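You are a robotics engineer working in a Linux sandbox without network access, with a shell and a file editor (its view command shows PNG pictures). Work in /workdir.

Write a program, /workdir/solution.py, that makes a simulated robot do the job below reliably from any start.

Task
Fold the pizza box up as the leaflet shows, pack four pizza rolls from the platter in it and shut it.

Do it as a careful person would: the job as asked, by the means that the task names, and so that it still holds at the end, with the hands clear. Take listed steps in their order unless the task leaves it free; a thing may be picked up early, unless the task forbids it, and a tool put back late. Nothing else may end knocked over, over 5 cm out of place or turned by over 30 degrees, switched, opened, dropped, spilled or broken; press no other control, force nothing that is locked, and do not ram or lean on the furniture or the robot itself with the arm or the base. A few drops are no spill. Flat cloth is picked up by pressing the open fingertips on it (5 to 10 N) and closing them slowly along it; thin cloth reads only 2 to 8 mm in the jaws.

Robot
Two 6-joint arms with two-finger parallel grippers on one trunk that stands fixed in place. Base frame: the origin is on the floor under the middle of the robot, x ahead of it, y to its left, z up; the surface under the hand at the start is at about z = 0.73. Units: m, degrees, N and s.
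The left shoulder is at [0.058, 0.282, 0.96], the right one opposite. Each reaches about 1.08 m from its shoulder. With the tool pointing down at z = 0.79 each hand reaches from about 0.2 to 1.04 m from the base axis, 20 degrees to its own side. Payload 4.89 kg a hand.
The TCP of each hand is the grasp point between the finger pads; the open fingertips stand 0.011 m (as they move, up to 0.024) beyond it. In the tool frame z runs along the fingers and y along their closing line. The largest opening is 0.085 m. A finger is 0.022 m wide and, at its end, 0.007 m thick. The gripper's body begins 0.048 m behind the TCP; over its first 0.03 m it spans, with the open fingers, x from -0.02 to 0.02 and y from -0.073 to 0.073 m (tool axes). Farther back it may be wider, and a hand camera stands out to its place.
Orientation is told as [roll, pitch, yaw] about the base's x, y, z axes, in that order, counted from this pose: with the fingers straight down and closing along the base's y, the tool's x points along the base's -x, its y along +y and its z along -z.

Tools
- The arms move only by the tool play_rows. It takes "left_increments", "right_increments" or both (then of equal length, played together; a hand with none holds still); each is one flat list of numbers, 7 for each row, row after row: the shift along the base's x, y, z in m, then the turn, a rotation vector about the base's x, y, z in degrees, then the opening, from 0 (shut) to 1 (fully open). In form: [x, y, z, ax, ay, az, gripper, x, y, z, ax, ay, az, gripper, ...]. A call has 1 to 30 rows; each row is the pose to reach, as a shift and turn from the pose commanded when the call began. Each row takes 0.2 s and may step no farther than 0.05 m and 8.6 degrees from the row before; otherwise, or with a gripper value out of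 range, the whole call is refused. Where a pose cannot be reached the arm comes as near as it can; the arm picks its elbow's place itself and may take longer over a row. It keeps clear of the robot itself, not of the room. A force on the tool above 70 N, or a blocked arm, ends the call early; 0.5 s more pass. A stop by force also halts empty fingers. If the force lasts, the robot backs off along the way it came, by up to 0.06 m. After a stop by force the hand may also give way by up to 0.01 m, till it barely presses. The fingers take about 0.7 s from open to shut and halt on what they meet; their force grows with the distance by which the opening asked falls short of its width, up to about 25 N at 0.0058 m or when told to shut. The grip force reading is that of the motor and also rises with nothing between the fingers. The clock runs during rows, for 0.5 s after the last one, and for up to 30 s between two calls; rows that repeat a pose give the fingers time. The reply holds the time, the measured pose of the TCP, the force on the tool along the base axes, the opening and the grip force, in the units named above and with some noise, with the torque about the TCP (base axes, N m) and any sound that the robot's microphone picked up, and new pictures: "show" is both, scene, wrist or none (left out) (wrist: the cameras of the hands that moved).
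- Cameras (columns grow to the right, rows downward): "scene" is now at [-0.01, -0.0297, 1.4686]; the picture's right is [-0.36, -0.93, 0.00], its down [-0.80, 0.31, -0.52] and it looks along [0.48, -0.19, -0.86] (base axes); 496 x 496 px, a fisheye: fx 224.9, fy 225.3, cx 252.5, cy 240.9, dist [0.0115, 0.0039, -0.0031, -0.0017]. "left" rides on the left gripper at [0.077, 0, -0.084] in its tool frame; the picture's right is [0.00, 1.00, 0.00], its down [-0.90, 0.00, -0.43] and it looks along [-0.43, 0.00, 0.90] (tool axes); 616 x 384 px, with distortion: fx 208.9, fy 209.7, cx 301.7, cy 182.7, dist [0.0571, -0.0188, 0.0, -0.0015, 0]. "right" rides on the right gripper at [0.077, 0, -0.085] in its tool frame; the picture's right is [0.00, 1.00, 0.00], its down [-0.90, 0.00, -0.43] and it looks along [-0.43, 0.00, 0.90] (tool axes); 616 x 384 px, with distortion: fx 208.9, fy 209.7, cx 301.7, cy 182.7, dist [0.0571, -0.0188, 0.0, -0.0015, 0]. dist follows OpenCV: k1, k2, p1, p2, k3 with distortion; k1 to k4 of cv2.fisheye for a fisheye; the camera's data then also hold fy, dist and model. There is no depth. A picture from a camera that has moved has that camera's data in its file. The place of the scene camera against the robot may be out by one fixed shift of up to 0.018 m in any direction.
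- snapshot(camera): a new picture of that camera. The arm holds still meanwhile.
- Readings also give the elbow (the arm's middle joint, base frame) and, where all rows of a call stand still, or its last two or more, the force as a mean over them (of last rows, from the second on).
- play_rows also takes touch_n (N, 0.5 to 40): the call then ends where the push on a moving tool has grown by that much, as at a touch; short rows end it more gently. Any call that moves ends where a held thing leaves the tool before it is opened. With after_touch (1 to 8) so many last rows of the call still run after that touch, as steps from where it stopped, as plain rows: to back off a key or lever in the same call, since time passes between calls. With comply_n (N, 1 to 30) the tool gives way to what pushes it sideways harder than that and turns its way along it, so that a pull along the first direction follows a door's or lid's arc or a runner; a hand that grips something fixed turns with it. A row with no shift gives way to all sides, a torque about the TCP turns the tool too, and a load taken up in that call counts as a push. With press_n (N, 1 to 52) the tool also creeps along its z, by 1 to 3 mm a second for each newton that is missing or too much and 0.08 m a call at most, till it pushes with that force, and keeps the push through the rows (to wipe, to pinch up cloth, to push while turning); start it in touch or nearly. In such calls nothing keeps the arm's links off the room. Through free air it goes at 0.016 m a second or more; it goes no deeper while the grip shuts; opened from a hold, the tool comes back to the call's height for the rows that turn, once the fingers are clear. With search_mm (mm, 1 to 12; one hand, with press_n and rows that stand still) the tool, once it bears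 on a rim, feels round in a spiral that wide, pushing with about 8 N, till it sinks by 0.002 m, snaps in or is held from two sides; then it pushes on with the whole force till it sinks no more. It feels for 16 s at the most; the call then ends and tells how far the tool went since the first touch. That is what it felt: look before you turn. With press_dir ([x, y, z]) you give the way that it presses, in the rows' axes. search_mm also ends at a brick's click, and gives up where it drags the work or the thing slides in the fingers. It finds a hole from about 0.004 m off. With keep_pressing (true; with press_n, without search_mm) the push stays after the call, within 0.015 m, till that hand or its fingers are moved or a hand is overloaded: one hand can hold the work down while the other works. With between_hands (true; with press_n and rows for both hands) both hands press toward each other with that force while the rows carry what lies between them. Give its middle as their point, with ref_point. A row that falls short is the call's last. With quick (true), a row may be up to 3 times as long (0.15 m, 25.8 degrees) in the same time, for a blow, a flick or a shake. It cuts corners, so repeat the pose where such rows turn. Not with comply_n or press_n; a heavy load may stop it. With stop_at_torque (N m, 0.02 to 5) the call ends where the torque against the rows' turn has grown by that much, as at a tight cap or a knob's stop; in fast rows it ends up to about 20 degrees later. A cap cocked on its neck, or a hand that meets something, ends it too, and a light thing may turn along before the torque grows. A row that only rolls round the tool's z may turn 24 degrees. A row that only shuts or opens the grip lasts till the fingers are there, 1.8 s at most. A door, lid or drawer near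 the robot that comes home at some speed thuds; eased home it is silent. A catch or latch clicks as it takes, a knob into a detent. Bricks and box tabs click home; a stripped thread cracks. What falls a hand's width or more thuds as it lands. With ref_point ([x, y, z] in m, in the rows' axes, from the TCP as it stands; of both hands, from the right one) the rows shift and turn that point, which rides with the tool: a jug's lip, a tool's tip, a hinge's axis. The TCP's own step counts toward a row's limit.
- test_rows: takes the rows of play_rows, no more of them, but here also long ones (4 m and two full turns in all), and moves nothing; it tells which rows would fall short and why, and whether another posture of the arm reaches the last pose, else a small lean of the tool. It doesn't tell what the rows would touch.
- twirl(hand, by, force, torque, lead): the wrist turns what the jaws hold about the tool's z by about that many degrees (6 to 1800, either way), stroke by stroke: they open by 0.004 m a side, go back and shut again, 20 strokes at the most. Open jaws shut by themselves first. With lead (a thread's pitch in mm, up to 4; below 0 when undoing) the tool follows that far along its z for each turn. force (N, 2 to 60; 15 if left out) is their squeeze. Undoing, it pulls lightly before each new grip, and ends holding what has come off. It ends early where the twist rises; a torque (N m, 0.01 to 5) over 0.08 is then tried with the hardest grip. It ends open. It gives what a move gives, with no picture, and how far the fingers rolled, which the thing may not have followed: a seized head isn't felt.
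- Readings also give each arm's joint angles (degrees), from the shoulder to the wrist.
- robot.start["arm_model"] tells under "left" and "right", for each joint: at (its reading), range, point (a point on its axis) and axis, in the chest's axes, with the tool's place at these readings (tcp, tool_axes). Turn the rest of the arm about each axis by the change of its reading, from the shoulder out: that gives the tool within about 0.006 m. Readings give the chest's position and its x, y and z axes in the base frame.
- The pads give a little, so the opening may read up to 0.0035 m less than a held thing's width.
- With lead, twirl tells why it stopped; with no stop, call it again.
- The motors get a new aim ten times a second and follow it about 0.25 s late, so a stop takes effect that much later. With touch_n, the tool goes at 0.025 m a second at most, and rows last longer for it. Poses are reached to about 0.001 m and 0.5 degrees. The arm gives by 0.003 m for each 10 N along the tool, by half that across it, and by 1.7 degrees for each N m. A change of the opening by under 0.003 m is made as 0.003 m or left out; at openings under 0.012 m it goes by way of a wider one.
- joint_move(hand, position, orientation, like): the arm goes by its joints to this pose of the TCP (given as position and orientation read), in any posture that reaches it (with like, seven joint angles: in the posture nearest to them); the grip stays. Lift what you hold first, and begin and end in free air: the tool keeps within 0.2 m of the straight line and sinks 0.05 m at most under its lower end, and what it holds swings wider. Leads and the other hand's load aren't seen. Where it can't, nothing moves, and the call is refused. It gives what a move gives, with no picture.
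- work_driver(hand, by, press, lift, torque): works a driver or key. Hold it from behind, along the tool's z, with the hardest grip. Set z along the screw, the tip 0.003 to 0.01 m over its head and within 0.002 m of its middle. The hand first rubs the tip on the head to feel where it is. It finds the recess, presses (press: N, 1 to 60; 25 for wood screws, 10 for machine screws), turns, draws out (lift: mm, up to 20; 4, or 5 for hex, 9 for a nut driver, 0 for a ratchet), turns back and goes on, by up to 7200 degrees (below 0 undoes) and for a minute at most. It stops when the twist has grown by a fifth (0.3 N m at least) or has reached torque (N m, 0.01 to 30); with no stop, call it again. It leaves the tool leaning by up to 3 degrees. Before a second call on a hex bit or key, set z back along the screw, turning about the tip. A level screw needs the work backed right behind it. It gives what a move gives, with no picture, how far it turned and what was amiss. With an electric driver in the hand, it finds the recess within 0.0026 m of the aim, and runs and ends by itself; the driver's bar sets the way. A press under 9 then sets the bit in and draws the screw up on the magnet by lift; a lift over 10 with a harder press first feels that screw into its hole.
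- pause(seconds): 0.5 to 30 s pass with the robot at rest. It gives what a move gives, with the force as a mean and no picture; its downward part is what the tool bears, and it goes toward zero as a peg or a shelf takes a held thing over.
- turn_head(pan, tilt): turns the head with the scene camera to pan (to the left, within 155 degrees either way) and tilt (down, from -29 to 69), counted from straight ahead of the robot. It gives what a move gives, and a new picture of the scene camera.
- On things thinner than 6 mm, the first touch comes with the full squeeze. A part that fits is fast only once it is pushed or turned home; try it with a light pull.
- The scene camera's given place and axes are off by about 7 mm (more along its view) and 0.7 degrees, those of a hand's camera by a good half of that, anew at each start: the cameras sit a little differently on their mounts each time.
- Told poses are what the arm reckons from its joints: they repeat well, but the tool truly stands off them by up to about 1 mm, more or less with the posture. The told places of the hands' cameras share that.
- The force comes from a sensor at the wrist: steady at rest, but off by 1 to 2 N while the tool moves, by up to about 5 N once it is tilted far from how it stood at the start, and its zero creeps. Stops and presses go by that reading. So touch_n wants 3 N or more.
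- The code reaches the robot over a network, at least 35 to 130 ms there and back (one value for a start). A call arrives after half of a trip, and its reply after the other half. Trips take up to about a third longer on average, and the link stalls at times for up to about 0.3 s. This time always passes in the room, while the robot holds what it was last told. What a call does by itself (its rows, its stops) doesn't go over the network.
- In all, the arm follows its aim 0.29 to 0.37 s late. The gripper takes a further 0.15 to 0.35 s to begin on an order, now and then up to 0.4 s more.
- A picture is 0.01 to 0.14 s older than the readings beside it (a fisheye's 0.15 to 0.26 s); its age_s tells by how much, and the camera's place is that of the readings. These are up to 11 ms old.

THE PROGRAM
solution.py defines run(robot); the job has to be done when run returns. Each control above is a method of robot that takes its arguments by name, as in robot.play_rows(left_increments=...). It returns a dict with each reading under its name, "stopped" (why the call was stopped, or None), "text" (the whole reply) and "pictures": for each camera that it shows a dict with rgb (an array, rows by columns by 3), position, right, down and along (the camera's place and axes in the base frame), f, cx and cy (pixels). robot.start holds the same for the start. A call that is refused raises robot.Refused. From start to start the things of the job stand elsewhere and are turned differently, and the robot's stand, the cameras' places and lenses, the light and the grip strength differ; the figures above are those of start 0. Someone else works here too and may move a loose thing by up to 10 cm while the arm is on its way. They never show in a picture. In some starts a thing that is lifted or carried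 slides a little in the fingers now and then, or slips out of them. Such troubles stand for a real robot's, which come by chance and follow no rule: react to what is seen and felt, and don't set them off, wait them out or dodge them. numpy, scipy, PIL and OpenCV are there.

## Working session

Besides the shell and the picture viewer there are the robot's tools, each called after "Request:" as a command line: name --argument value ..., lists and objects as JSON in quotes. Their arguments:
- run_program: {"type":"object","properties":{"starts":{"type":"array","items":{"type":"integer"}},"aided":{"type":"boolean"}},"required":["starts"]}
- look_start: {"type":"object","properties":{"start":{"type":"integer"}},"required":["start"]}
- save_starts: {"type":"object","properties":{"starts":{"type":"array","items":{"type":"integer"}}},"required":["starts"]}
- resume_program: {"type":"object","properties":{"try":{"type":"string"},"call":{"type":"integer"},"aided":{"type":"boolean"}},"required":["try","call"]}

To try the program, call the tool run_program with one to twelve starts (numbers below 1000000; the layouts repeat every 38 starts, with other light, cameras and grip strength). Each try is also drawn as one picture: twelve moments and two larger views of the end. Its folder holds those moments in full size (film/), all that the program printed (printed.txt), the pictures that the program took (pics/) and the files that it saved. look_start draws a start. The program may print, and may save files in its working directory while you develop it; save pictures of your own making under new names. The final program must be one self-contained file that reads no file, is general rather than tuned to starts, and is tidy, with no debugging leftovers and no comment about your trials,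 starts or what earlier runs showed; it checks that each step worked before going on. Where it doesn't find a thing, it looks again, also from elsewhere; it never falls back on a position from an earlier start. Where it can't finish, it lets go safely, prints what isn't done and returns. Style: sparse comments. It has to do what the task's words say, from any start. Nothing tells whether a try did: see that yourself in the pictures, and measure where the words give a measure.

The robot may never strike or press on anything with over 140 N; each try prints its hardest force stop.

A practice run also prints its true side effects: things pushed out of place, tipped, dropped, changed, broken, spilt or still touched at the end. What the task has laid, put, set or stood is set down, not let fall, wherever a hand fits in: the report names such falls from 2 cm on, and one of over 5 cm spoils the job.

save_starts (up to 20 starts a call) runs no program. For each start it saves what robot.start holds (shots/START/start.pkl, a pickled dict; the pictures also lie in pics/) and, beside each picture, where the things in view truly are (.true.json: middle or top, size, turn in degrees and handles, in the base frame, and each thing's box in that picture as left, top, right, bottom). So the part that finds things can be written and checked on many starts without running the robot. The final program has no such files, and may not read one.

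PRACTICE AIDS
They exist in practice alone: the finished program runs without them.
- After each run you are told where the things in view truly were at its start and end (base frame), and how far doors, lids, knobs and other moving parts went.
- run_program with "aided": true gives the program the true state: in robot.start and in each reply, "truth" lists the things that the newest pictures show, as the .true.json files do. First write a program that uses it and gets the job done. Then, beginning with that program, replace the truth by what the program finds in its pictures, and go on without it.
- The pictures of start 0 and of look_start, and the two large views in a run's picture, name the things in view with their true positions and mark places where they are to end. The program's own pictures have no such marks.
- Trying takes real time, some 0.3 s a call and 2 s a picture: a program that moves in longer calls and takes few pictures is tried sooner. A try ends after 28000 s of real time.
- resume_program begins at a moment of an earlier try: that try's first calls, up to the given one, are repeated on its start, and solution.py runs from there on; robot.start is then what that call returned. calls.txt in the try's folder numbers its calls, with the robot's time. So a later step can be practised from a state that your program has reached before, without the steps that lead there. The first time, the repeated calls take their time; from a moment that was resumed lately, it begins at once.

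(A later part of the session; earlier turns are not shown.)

```bash
cd /workdir && wc -l src/*.py && cat src/h_pack.py
```

```text
  206 src/a_model.py
  273 src/b_vision.py
  216 src/c_plan.py
  113 src/d_hands.py
  205 src/e_bench.py
  150 src/f_setup.py
  191 src/g_fold.py
  163 src/h_pack.py
  100 src/i_shut.py
   49 src/y_run.py
  154 src/z_dev.py
 1820 total


# ---------------------------------------------------------------- packing

SPOTS = [(sx * 0.033, sy * 0.033 + 0.003) for sy in (1, -1) for sx in (-1, 1)]
AROUND_ROLL, ON_ROLL, OFF_ROLL = 0.072, 0.0455, 0.06
GRIP_HEIGHT = 0.013
MOST_TILT_IN_BOX = 20


def find_rolls(view, middle, reach=0.24):
    """Centres of the rolls round a place: the discs that have a roll's colour at foot and top, and sauce."""
    cell = 0.002
    steps = span(reach, cell)
    cells = (middle[:2] + grid(steps, steps)).reshape(len(steps), len(steps), 2)
    mask = np.ones(cells.shape[:2], np.float32)
    for height in (ROLL_FOOT + 0.004, ROLL_FOOT + ROLL_HEIGHT - 0.003):
        pixels = view.project(np.dstack([cells, np.full(mask.shape, TABLE + height)]))
        mask = np.minimum(mask, np.nan_to_num(view.sample(pixels, is_roll(view.rgb, view.level).astype(np.float32))))
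    radius = np.hypot(*np.meshgrid(span(0.034, cell), span(0.034, cell)))
    disc, ring = radius < ROLL_RADIUS, (radius >= ROLL_RADIUS) & (radius < 0.034)
    scores = cv2.filter2D(mask, -1, disc / disc.sum() - ring / ring.sum(), borderType=cv2.BORDER_CONSTANT)
    scores, rolls = cv2.GaussianBlur(scores, (0, 0), 1), []
    while scores.max() > 0.45:
        centre = cells[np.unravel_index(scores.argmax(), scores.shape)]
        distance = np.linalg.norm(cells - centre, axis=2)
        scores[distance < 1.6 * ROLL_RADIUS] = 0
        red, green, _ = view.sample(pixels[distance < 0.7 * ROLL_RADIUS][None], view.rgb)[0].T
        if np.mean(green < 0.62 * red) > 0.25:
            rolls.append(centre)
    return np.reshape(rolls, (-1, 2))


def reach_for(bench, centre, others=(), above=0.0, tilts=range(-24, 57, 2)):
    """The pose that takes a roll with the least tilt and with room for the fingers, and that tilt."""
    arm, aim = bench.hands.arms[LEFT], bench.hands.aim[LEFT]
    cameras, tilts = grid(np.arange(0, 360, 4), np.array(tilts)).T
    axes = tool(cameras) @ turn(Y, tilts)
    along, slant = axes[..., 2], np.abs(sin(tilts))[:, None]
    tips = np.array([*centre, TABLE + GRIP_HEIGHT]) + 0.004 * slant * Z - 0.005 * along * [1, 1, 0]
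    positions = tips - along * (finger_length(ON_ROLL) + above)
    margin = np.minimum(arm.margin(positions, axes), arm.margin(positions - 0.08 * along, axes))
    fingers = tips[:, None, :2] + np.array([-0.04, 0.04])[:, None] * axes[:, None, :2, 1]
    room = np.abs((np.abs(in_box_frame(bench.box, fingers)) - (HALF_X, HALF_Y)).max(-1)).min(1)
    for other in others:
        room = np.minimum(room, np.linalg.norm(fingers - other, axis=-1).min(1) - ROLL_RADIUS)
    room = np.minimum(room, bench.ground.at(bench.ground.leaflet, positions + axes @ [0.08, 0, -0.09]) - 0.03)
    wrist = arm.posture(positions, axes)[1]
    rolling = np.abs(wrist - arm.posture(aim.position, aim.axes)[1]) + 30 * np.maximum(0, np.abs(wrist) - 145)
    costs = (np.abs(tilts) + 0.03 * rolling + 3000 * np.maximum(0, 0.022 - room)
             + 600 * np.maximum(0, 0.012 - margin) + 1000 * (margin < 0))
    best = costs.argmin()
    if margin[best] < 0:
        raise Setback('a roll is out of reach')
    return Pose(positions[best], axes[best], AROUND_ROLL), abs(tilts[best])


def look_for_rolls(bench, middle, distance):
    bench.hands.travel({LEFT: reach_for(bench, middle, above=distance)[0].opened(OPEN)}, HOVER)
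    return find_rolls(bench.view(LEFT), middle)


def free_spots(bench):
    """Look into the box; returns the empty spots, and the rolls in sight that are not on one."""
    for _ in range(3):
        bench.hands.travel({LEFT: bench.lookout(LEFT, 0.02, 0.14).opened(OPEN)}, HOVER)
        views = [bench.view(hand) for hand in HANDS]
        if bench.look(views) < 0.02:
            break
    rolls = find_rolls(views[0], bench.box.pose)
    on_spot = np.linalg.norm(in_box_frame(bench.box, rolls)[:, None] - SPOTS, axis=2) < 0.014
    return [spot for spot, taken in zip(SPOTS, on_spot.any(0)) if not taken], rolls[~on_spot.any(1)]


def unpacked(bench, rolls):
    """Those of the rolls that are not on a spot: first any that lie askew in the box, then the nearest."""
    local = in_box_frame(bench.box, rolls)
    loose = np.linalg.norm(local[:, None] - SPOTS, axis=2).min(1) >= 0.014
    order = np.linalg.norm(rolls - bench.hands.arms[LEFT].base[:2], axis=1) - (np.abs(local).max(1) < HALF_X)
    return rolls[loose][order[loose].argsort()]


def take_roll(bench, centre):
    """Take the roll that lies nearest to a place; returns where it lay and the tilt of the tool."""
    hands, rolls = bench.hands, np.array([centre])
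    for tried in range(4):
        others = [roll for roll in rolls if np.linalg.norm(roll - centre) > ROLL_RADIUS]
        pose, tilt = reach_for(bench, centre, others)
        hover = pose.shifted(-0.075 * pose.axes[:, 2])
        hands.travel({LEFT: hover}, 0.085)
        rolls = find_rolls(bench.view(LEFT), centre)
        loose = unpacked(bench, rolls)
        if not len(loose):
            return None
        seen = loose[np.linalg.norm(loose - centre, axis=1).argmin()]
        shift, centre = np.r_[seen - centre, 0], seen
        as_planned = np.linalg.norm(shift) < 0.006 and (tried or len(rolls) == len(others) + 1)
        if as_planned and hands.arms[LEFT].margin(pose.position + shift, pose.axes) > -0.002:
            break
    else:
        return None
    pose = pose.shifted(shift)
    hands.move({LEFT: [hover.shifted(shift), pose.shifted(-0.022 * pose.axes[:, 2])]}, 0.02)
    if hands.move({LEFT: [pose]}, SLOW, touch_n=4):
        hands.grip(LEFT, ON_ROLL)
    if not holds_roll(hands):
        hands.grip(LEFT, AROUND_ROLL)
        hands.back_off(LEFT, 0.07)
        return None
    return centre, tilt


def holds_roll(hands):
    return hands.aim[LEFT].gap == ON_ROLL and hands.measured(LEFT).gap > ON_ROLL + 0.0009


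def put_roll(bench, goal):
    """Carry the roll low, though over the walls of the box, and set it down."""
    hands = bench.hands
    start = hands.aim[LEFT]
    lifted, above = start.shifted(-0.02 * start.axes[:, 2]), goal.opened(ON_ROLL)
    path = [lifted, hands.halfway(LEFT, lifted, above), above]
    path = [lifted] + [row[LEFT] for row in hands.rows({LEFT: path}, 0.03)][1:]
    for index, pose in enumerate(path):
        distance = np.abs(in_box_frame(bench.box, pose.tip()[:2])).max()
        height = np.interp(distance, [0.15, 0.19], [0.082, 0.052])
        path[index] = pose.shifted(Z * (TABLE + height - pose.tip()[2]))
    hands.move({LEFT: [lifted] + path}, 0.035, rest=1)
    if holds_roll(hands):
        hands.move({LEFT: [above.shifted(0.015 * Z)]}, 0.02)
        hands.move({LEFT: [above]}, SLOW, touch_n=3)
    hands.grip(LEFT, OFF_ROLL)
    hands.back_off(LEFT, 0.07)


def pack_rolls(bench):
    ground, rolls, near = bench.ground, np.zeros((0, 2)), None
    platter = ground.corner + ground.CELL * np.array(np.unravel_index(ground.platter.argmin(), ground.platter.shape))[::-1]
    for _ in range(12):
        spots, beside = free_spots(bench)
        if not spots:
            return
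        rolls = unpacked(bench, np.vstack([rolls, beside]))
        for middle, distance in ((platter, 0.15), (platter, 0.28), (bench.box.pose[:2], 0.3)):
            if len(rolls) < len(spots):
                rolls = unpacked(bench, look_for_rolls(bench, middle, distance))
        if not len(rolls):
            raise Setback('no more rolls are found')
        taken, rolls = take_roll(bench, rolls[0]), rolls[1:]
        if not taken:
            rolls = rolls[:0]
            continue
        centre, tilt = taken
        if tilt > MOST_TILT_IN_BOX and near is not None:
            # too slanted to be set down between the walls: bring it nearer on the platter first
            put_roll(bench, bench.hands.aim[LEFT].shifted(np.r_[near - centre, 0]))
            rolls = np.vstack([near, rolls])
            continue
        near = centre if near is None else near
        x, y = spots[0]
        height = GRIP_HEIGHT - 0.001 + 0.8 * ROLL_RADIUS * sin(tilt)
        put_roll(bench, fingertip(bench.box, (x, y, height), tool(-90 + 45 * np.sign(x * y)), ON_ROLL))
    raise Setback('the rolls are not all in the box')
```

```bash
cd /workdir && cat src/d_hands.py src/y_run.py src/z_dev.py build.sh
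```

```text
# ---------------------------------------------------------------- moving

HANDS = (LEFT, RIGHT)
OPEN = 0.085
FAST, STEADY, SLOW = 0.045, 0.012, 0.006
ROWS_PER_CALL = 30


class Hands:
    """Plays paths of poses on the two arms and keeps the last reading."""

    def __init__(self, robot):
        self.robot, self.reading = robot, robot.start
        self.arms = {hand: Arm(robot.start, hand) for hand in HANDS}
        self.aim = {hand: self.measured(hand) for hand in HANDS}

    def measured(self, hand):
        axes = Rotation.from_euler('xyz', self.reading[hand + '_orientation'], degrees=True).as_matrix() @ tool(180)
        return Pose(self.reading[hand + '_position'], axes, min(OPEN, self.reading[hand + '_finger_gap']))

    def force(self, hand):
        return np.array(self.reading[hand + '_wrist_force'])

    def sync(self, hand):
        self.aim[hand] = self.measured(hand).opened(self.aim[hand].gap)

    def wait(self, seconds):
        self.reading = self.robot.pause(seconds=seconds)

    def rows(self, paths, step):
        """The paths cut into rows, each a dict of poses that the hands reach together."""
        rows, last = [], {hand: self.aim[hand] for hand in paths}
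        for index in range(max(map(len, paths.values()))):
            goal = {hand: path[min(index, len(path) - 1)] for hand, path in paths.items()}
            shifts = {hand: goal[hand].position - last[hand].position for hand in paths}
            turns = {hand: Rotation.from_matrix(goal[hand].axes @ last[hand].axes.T).as_rotvec(True) for hand in paths}
            count = int(max(max(np.linalg.norm(shifts[h]) / step, np.linalg.norm(turns[h]) / 8) for h in paths)) + 1
            for part in np.arange(1, count + 1) / count:
                rows.append({hand: Pose(last[hand].position + part * shifts[hand],
                                        turn(turns[hand], part) @ last[hand].axes, goal[hand].gap) for hand in paths})
            last = goal
        return rows

    def move(self, paths, step=FAST, rest=0, **options):
        """Follow the paths. Returns False if a touch that was asked for ended the move."""
        rows = self.rows(paths, step)
        rows += rows[-1:] * rest
        while rows:
            batch, increments = rows[:ROWS_PER_CALL], {}
            for hand in paths:
                aim = self.aim[hand]
                increments[hand + '_increments'] = [float(value) for row in batch for value in (
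                    *(row[hand].position - aim.position),
                    *Rotation.from_matrix(row[hand].axes @ aim.axes.T).as_rotvec(True), row[hand].gap / OPEN)]
            self.reading = self.robot.play_rows(**increments, **options)
            self.aim.update(batch[-1])
            rows = rows[len(batch):]
            stopped, short = self.reading['stopped'], 'short by' in self.reading['text']
            if not stopped and not short:
                continue
            row = re.search(r'in row (\d+)', stopped or '')
            done = min(int(row[1]), len(batch)) if row else len(batch)
            self.aim.update(batch[done - 1])
            for hand in paths:
                self.sync(hand)
            if short:
                raise Setback('a hand cannot reach its place')
            if 'held thing' in stopped:
                # also reported when card springs off a finger, so the caller judges by what it sees and feels
                rows = batch[min(done, len(batch) - 1):] + rows if done < len(batch) or rows else []
                rows = rows and self.rows({hand: [row[hand] for row in rows] for hand in paths}, max(step, STEADY))
            elif 'touch_n' in options and 'limit' not in stopped:
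                return False
            else:
                raise Setback('a hand was stopped: ' + stopped)
        return True

    def grip(self, hand, gap):
        self.move({hand: [self.aim[hand].opened(gap)]}, rest=3)

    def halfway(self, hand, start, goal):
        """A pose between two others, by way of which the wrist rolls without meeting its stop."""
        arm, middle = self.arms[hand], (start.position + goal.position) / 2
        roll = np.mean([arm.posture(pose.position, pose.axes)[1] for pose in (start, goal)])
        axes = turn(Rotation.from_matrix(goal.axes @ start.axes.T).as_rotvec(True), 0.5) @ start.axes
        if abs(arm.posture(middle, axes)[1] - roll) > 45:
            axes = tool(arm.posture(middle, tool(0))[1] - roll)
        return Pose(middle, axes, goal.gap)

    def within_reach(self, hand, pose):
        """The pose, drawn toward the arm's base as far as the arm needs."""
        arm = self.arms[hand]
        shifts = np.arange(0, 0.3, 0.005)[:, None] * unit((arm.base - pose.position) * [1, 1, 0])
        return pose.shifted(shifts[np.argmax(arm.posture(pose.position + shifts, pose.axes)[0] < arm.length - 0.008)])

    def travel(self, goals, clearance):
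        """Up to the clearance, across and down; ends at rest with the aims checked against the readings."""
        def path(hand):
            start, end = (pose.shifted(Z * max(0, TABLE + clearance - pose.tip()[2]))
                          for pose in (self.aim[hand], goals[hand]))
            return [self.within_reach(hand, pose) for pose in (start, self.halfway(hand, start, end), end)] + [goals[hand]]

        self.move({hand: path(hand) for hand in goals}, rest=1)
        for hand in goals:
            self.sync(hand)

    def back_off(self, hand, distance):
        """Draw a hand back along its fingers."""
        self.sync(hand)
        aim = self.aim[hand]
        self.move({hand: [self.within_reach(hand, aim.shifted(-distance * aim.axes[:, 2]))]}, 0.02, rest=1)



# ---------------------------------------------------------------- the job

ATTEMPTS = 4
STEPS = [
    ('place the blank', None, set_up),
    ('raise the left side', FOLDING, raise_side, -1),
    ('raise the right side', FOLDING, raise_side, 1),
    ('fold in the left back ear', FOLDING, fold_ear, -1, 1),
    ('fold in the right back ear', FOLDING, fold_ear, 1, 1),
    ('fold in the left front ear', FOLDING, fold_ear, -1, -1),
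    ('fold in the right front ear', FOLDING, fold_ear, 1, -1),
    ('raise the front wall', FOLDING, raise_front),
    ('roll the front wall over', FOLDING, roll_over),
    ('raise the back wall', CREASING, raise_back),
    ('fold the flap', CREASING, crease_flap),
    ('fold the left wing', CREASING, crease_wing, -1),
    ('fold the right wing', CREASING, crease_wing, 1),
    ('raise the lid', SHUTTING, raise_lid),
    ('pack the rolls', SHUTTING, pack_rolls),
    ('tuck the wings in', SHUTTING, tuck_wings),
    ('shut the lid', SHUTTING, shut_lid),
]


def perform(bench, title, stage, step, *arguments):
    for bench.attempt in range(ATTEMPTS):
        try:
            if stage and bench.attempt:
                bench.look_again()
            if stage:
                slide_to_workplace(bench, stage)
            step(bench, *arguments)
            bench.unsure.clear()
            return True
        except (Setback, bench.robot.Refused) as setback:
            print(f'{title}: {setback}')
            bench.withdraw()
    return False


def run(robot):
    bench = Bench(robot)
    for index, step in enumerate(STEPS):
        if not perform(bench, *step):
            print('Not done:', ', '.join(title for title, *_ in STEPS[index:]))
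            return
    print('The box is folded, packed and shut.')


# ---------------------------------------------------------------- DEV HARNESS
import pickle, time, os, traceback
import builtins
LOG = open('log.txt', 'w')
def print(*a, **k):
    builtins.print(*a, **{'file': LOG, 'flush': True, **k})
np.set_printoptions(precision=4, suppress=True, linewidth=200)
TN = {'back wall': 'back', 'left back ear': ('ear', -1, 1), 'right back ear': ('ear', 1, 1), 'left front ear': ('ear', -1, -1),
      'right front ear': ('ear', 1, -1), 'lid': 'lid', 'left lid wing': ('wing', -1), 'right lid wing': ('wing', 1),
      'left side': ('side', -1), 'right side': ('side', 1), 'lid flap': 'flap', 'inner wall': 'inner', 'wall top': 'top', 'front wall': 'front'}
SHORT = dict(zip([*TN.values(), 'base'], 'BW LBE RBE LFE RFE LID LW RW LS RS FL IW WT FW TILT'.split()))


class Spy:
    def __init__(s, robot, calls):
        s.r, s.start, s.Refused, s.calls, s.T, s.pics, s.rolls, s.t = robot, robot.start, robot.Refused, calls, {}, [], [], 0
        s.log = open('moves.txt', 'w'); s.bench = None; s.path = []; s.seen = {}; s.note(robot.start)

    def note(s, r):
        s.t = r.get('t', s.t)
        if r.get('pictures'):
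            s.pics += list(r['pictures'].items())
            for x in r.get('truth') or []:
                if x['name'] == 'pizza roll':
                    s.rolls = [q for q in s.rolls if np.hypot(*np.subtract(q['centre'][:2], x['centre'][:2])) > .03] + [x]
                else:
                    s.T[x['name']] = dict(x, t=s.t)

    def __getattr__(s, name):
        def call(**k):
            peek = name == 'play_rows' and peeking()
            if peek: k['show'] = 'wrist'
            r = getattr(s.r, name)(**k); s.calls += 1; s.note(r)
            if name == 'play_rows' and s.bench and s.bench.box:
                s.path.append((s.calls, s.bench.box.pose.copy(), {h: (s.bench.hands.aim[h].position, s.bench.hands.aim[h].axes) for h in HANDS}, k))
            if name != 'snapshot' and s.bench and s.bench.box:
                B = turn(Z, s.bench.box.pose[2]); o = place(s.bench.box.pose, [0, 0, 0]); f = lambda v: '(' + ' '.join('%.1f' % x for x in v) + ')'
                who = [fr.name for fr in traceback.extract_stack() if fr.name not in ('call', 'move', 'perform', 'run', '<module>', '_run_code', '_run_module_code', 'run_path', '_run_module_as_main')][-2:]
                a = '#%d t%.0f %s' % (s.calls, r['t'], '.'.join(who))
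                for h in HANDS:
                    R = Rotation.from_euler('xyz', r[h + '_orientation'], degrees=True).as_matrix() @ tool(180)
                    tip = Pose(r[h + '_position'], R, min(OPEN, r[h + '_finger_gap'])).tip()
                    a += ' %s%s F%s g%.1f' % (h[0].upper(), f(B.T @ (tip - o) * 1000), f(B.T @ r[h + '_wrist_force']), r[h + '_finger_gap'] * 1000)
                ex = [l[:110] for l in r['text'].split('\n') if 'heard' in l or 'short by' in l]
                if r.get('stopped'): ex.append(r['stopped'][:90])
                if peek and s.truebox():
                    tb = s.truebox(); e = B.T @ [*(tb.pose - s.bench.box.pose)[:2], 0] * 1000
                    a += ' box(%.0f %.0f %.0f)' % (e[0], e[1], wrap(tb.pose[2] - s.bench.box.pose[2])) + ''.join(' %s=%.0f' % (SHORT[n], tb.angles[n]) for n in SHORT if abs(tb.angles[n] - s.seen.get(n, 0)) > 1)
                    s.seen.update({n: v for n, v in tb.angles.items() if abs(v - s.seen.get(n, 0)) > 1})
                print(a, *ex, file=s.log, flush=True)
                ex = [x for x in ex if 'held thing' not in x]
                if ex: print('   #%d' % s.calls, '.'.join(who), *ex)
            return r
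        return call

    def truebox(s):
        if 'pizza box' not in s.T: return None
        T = s.T; b = T['pizza box']; yaw = b['yaw']
        K = {'back wall': (0, .0915), 'front wall': (0, -.0915), 'left side': (-.0865, 0), 'right side': (.0865, 0), 'lid': (0, .1425), 'lid flap': (0, .3155)}
        A = [(0, 0)]; Bq = [b['centre'][:2]]
        for k, v in K.items():
            x = T.get('pizza box ' + k)
            if x and abs(x['pivot'][2] - .7315) < .002 and abs(x['t'] - b['t']) < 1.5: A.append(v); Bq.append(x['pivot'][:2])
        A = np.array(A, float); Bq = np.array(Bq)
        if len(A) > 2:
            a = (A - A.mean(0)) @ [1, 1j]; c = (Bq - Bq.mean(0)) @ [1, 1j]
            yaw += np.clip(wrap(np.degrees(np.angle((c * a.conj()).sum())) - yaw), -.5, .5)
        o = (Bq - A @ turn(Z, yaw)[:2, :2].T).mean(0)
        box = Box((*o, yaw)).changed({v: T['pizza box ' + k]['now'] for k, v in TN.items() if 'pizza box ' + k in T})
        box.fresh = [v for k, v in TN.items() if 'pizza box ' + k in T and abs(T['pizza box ' + k]['t'] - s.t) < .9]
        if b.get('tilt'): box.angles['base'] = b['tilt']; box.angles['back'] -= b['tilt']
        return box


def peeking():
    names = [fr.name for fr in traceback.extract_stack()]
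    return any(n in PEEK for n in names) and not any(n in names for n in ('travel', 'hold', 'let_go'))


_move = Hands.move
def move(s, *a, **k):
    global ROWS_PER_CALL
    ROWS_PER_CALL = PEEK_ROWS if peeking() else 30
    return _move(s, *a, **k)
Hands.move = move


_track = track
def track(views, box, names=(), tolerance=1.5, ground=None):
    k = dict(tolerance=tolerance); names = list(names)
    spy = SPY[0]; t0 = time.time(); got = _track(views, box, names, ground=ground, **k); true = spy.truebox()
    who = [fr.name for fr in traceback.extract_stack() if fr.name not in ('track', 'look', 'perform', 'run', '<module>')][-1]
    pickle.dump(dict(pics=[(v.name, v.picture, spy.bench.cameras[v.name].mount.copy(), spy.bench.cameras[v.name].tint) for v in views], prior=vars(box),
                     names=names, true=true and vars(true), who=who, k=k), open('look%03d.pkl' % spy.calls, 'wb'))
    a = '  #%d t%.0f %s' % (spy.calls, spy.t, who); bad = got is None
    if got: a += ' %d/%d' % agreement(views, got, **k)
    else: a += ' LOST'
    if got and true:
        e = turn(Z, true.pose[2]).T @ [*(got.pose - true.pose)[:2], 0] * 1000
        a += ' err %.1f %.1f %.1f' % (e[0], e[1], wrap(got.pose[2] - true.pose[2])); bad = np.abs(e).max() > 4
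        bad |= any(abs(got.angles[n] - true.angles[n]) > 10 for n in names if n in true.fresh)
    if got and not true: a += ' %s' % got.pose + ''.join(' %s=%.0f' % (SHORT[n], got.angles[n]) for n in names)
    if true:
        ref = got or box
        a += ''.join(' %s=%.0f/%.0f' % (SHORT[n], ref.angles[n], true.angles[n]) for n in SHORT if (n in names or abs(ref.angles[n] - true.angles[n]) > 4) and n in true.fresh + ['base'])
    print(a + (' BAD' if bad else ''), '%.1fs' % (time.time() - t0))
    if bad and true and CHEAT and spy.bench.tolerance < 3:
        true.pose[2] = box.pose[2] + wrap(true.pose[2] - box.pose[2])
        true = Box(true.pose, box.changed({n: true.angles[n] for n in true.fresh + ['base'] if abs(true.angles[n] - box.angles[n]) > 2}).angles)
        return true
    return got


_find_rolls = find_rolls
def find_rolls(view, middle, *a):
    spy = SPY[0]; got = _find_rolls(view, middle, *a); true = np.array([x['centre'][:2] for x in spy.rolls] or [[9, 9]])
    who = [fr.name for fr in traceback.extract_stack()][-2]
    c = spy.bench.cameras[view.name]
    pickle.dump(dict(pics=[(view.name, view.picture, c.mount.copy(), c.tint)], prior=vars(spy.bench.box), middle=middle, true=None, rolls=true, who=who), open('roll%03d.pkl' % spy.calls, 'wb'))
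    print('  #%d t%.0f %s' % (spy.calls, spy.t, who), *['(%.0f %.0f)e%.0f' % (*in_box_frame(spy.bench.box, g) * 1000, min(99, np.linalg.norm(true - g, axis=1).min() * 1000)) for g in got])
    return got


SPY = [None]
def run(robot):
    state = pickle.load(open(RESUME, 'rb')) if RESUME else None
    spy = SPY[0] = Spy(robot, state['calls'] if state else 0)
    if state:
        bench = Bench.__new__(Bench); bench.robot = spy; bench.unsure = set(); bench.tolerance = 2.0; bench.attempt = 0
        robot.start['arm_model'] = state.get('model') or pickle.load(open('/workdir/shots/25/start.pkl', 'rb'))['arm_model']; bench.hands = Hands(spy)
        mk = lambda C, d: (lambda o: (o.__dict__.update(d), o)[1])(C.__new__(C))
        bench.__dict__.update(state['plain']); bench.tolerance = 2.0
        bench.hands.arms = {h: mk(Arm, d) for h, d in state['arms'].items()}; bench.cameras = {h: mk(Camera, d) for h, d in state['cameras'].items()}
        bench.box = mk(Box, state['box']); bench.ground = mk(Ground, state['ground']); bench.hands.aim = {h: mk(Pose, d) for h, d in state['aim'].items()}
        spy.T = state['T']
    else:
        bench = Bench(spy)
    spy.bench = bench
    global ATTEMPTS
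    if ONCE: ATTEMPTS = 1
    for index, step in enumerate(STEPS):
        if state and index < state['index']: continue
        if index:
            pickle.dump(dict(index=index, calls=spy.calls, model=robot.start['arm_model'], arms={h: vars(a) for h, a in bench.hands.arms.items()}, cameras={h: vars(a) for h, a in bench.cameras.items()},
                             box=vars(bench.box), ground=vars(bench.ground), aim={h: vars(a) for h, a in bench.hands.aim.items()}, T=spy.T,
                             plain={k: v for k, v in vars(bench).items() if k not in ('robot', 'hands', 'arms', 'cameras', 'box', 'ground')}), open('state%02d.pkl' % index, 'wb'))
        pickle.dump(spy.path, open('path.pkl', 'wb'))
        if index >= UNTIL: return
        print('[%d] #%d t%.0f %s' % (index, spy.calls, spy.t, step[0]), bench.box.pose.round(3) if bench.box else '')
        if not perform(bench, *step):
            print('Not done:', step[0]); builtins.print('Not done:', step[0]); return
    pickle.dump(spy.path, open('path.pkl', 'wb')); print('ALL DONE #%d t%.0f' % (spy.calls, spy.t)); builtins.print('ALL DONE')
#!/bin/bash
# [PEEK=fn,fn ROWS=5 ONCE=1] build.sh final | build.sh dev [until] [cheat] [runNo stage]
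cd /workdir
cat src/[a-y]_*.py > solution.py
if [ "$1" = dev ]; then
  R=None; if [ -n "$4" ]; then R="'$(ls -d /workdir/runs/$4_* | grep "start${S}" | head -1)/state$(printf %02d $5).pkl'"; python3 -c "
import pickle;print('resume',$R,'call',pickle.load(open($R,'rb'))['calls'])"; fi
  printf "\nUNTIL, CHEAT, RESUME, PEEK, PEEK_ROWS, ONCE = ${2:-99}, ${3:-0}, $R, '$PEEK'.split(','), ${ROWS:-30}, ${ONCE:-0}\n" >> solution.py
  cat src/z_dev.py >> solution.py
fi
python3 -m py_compile solution.py && wc -l solution.py
```

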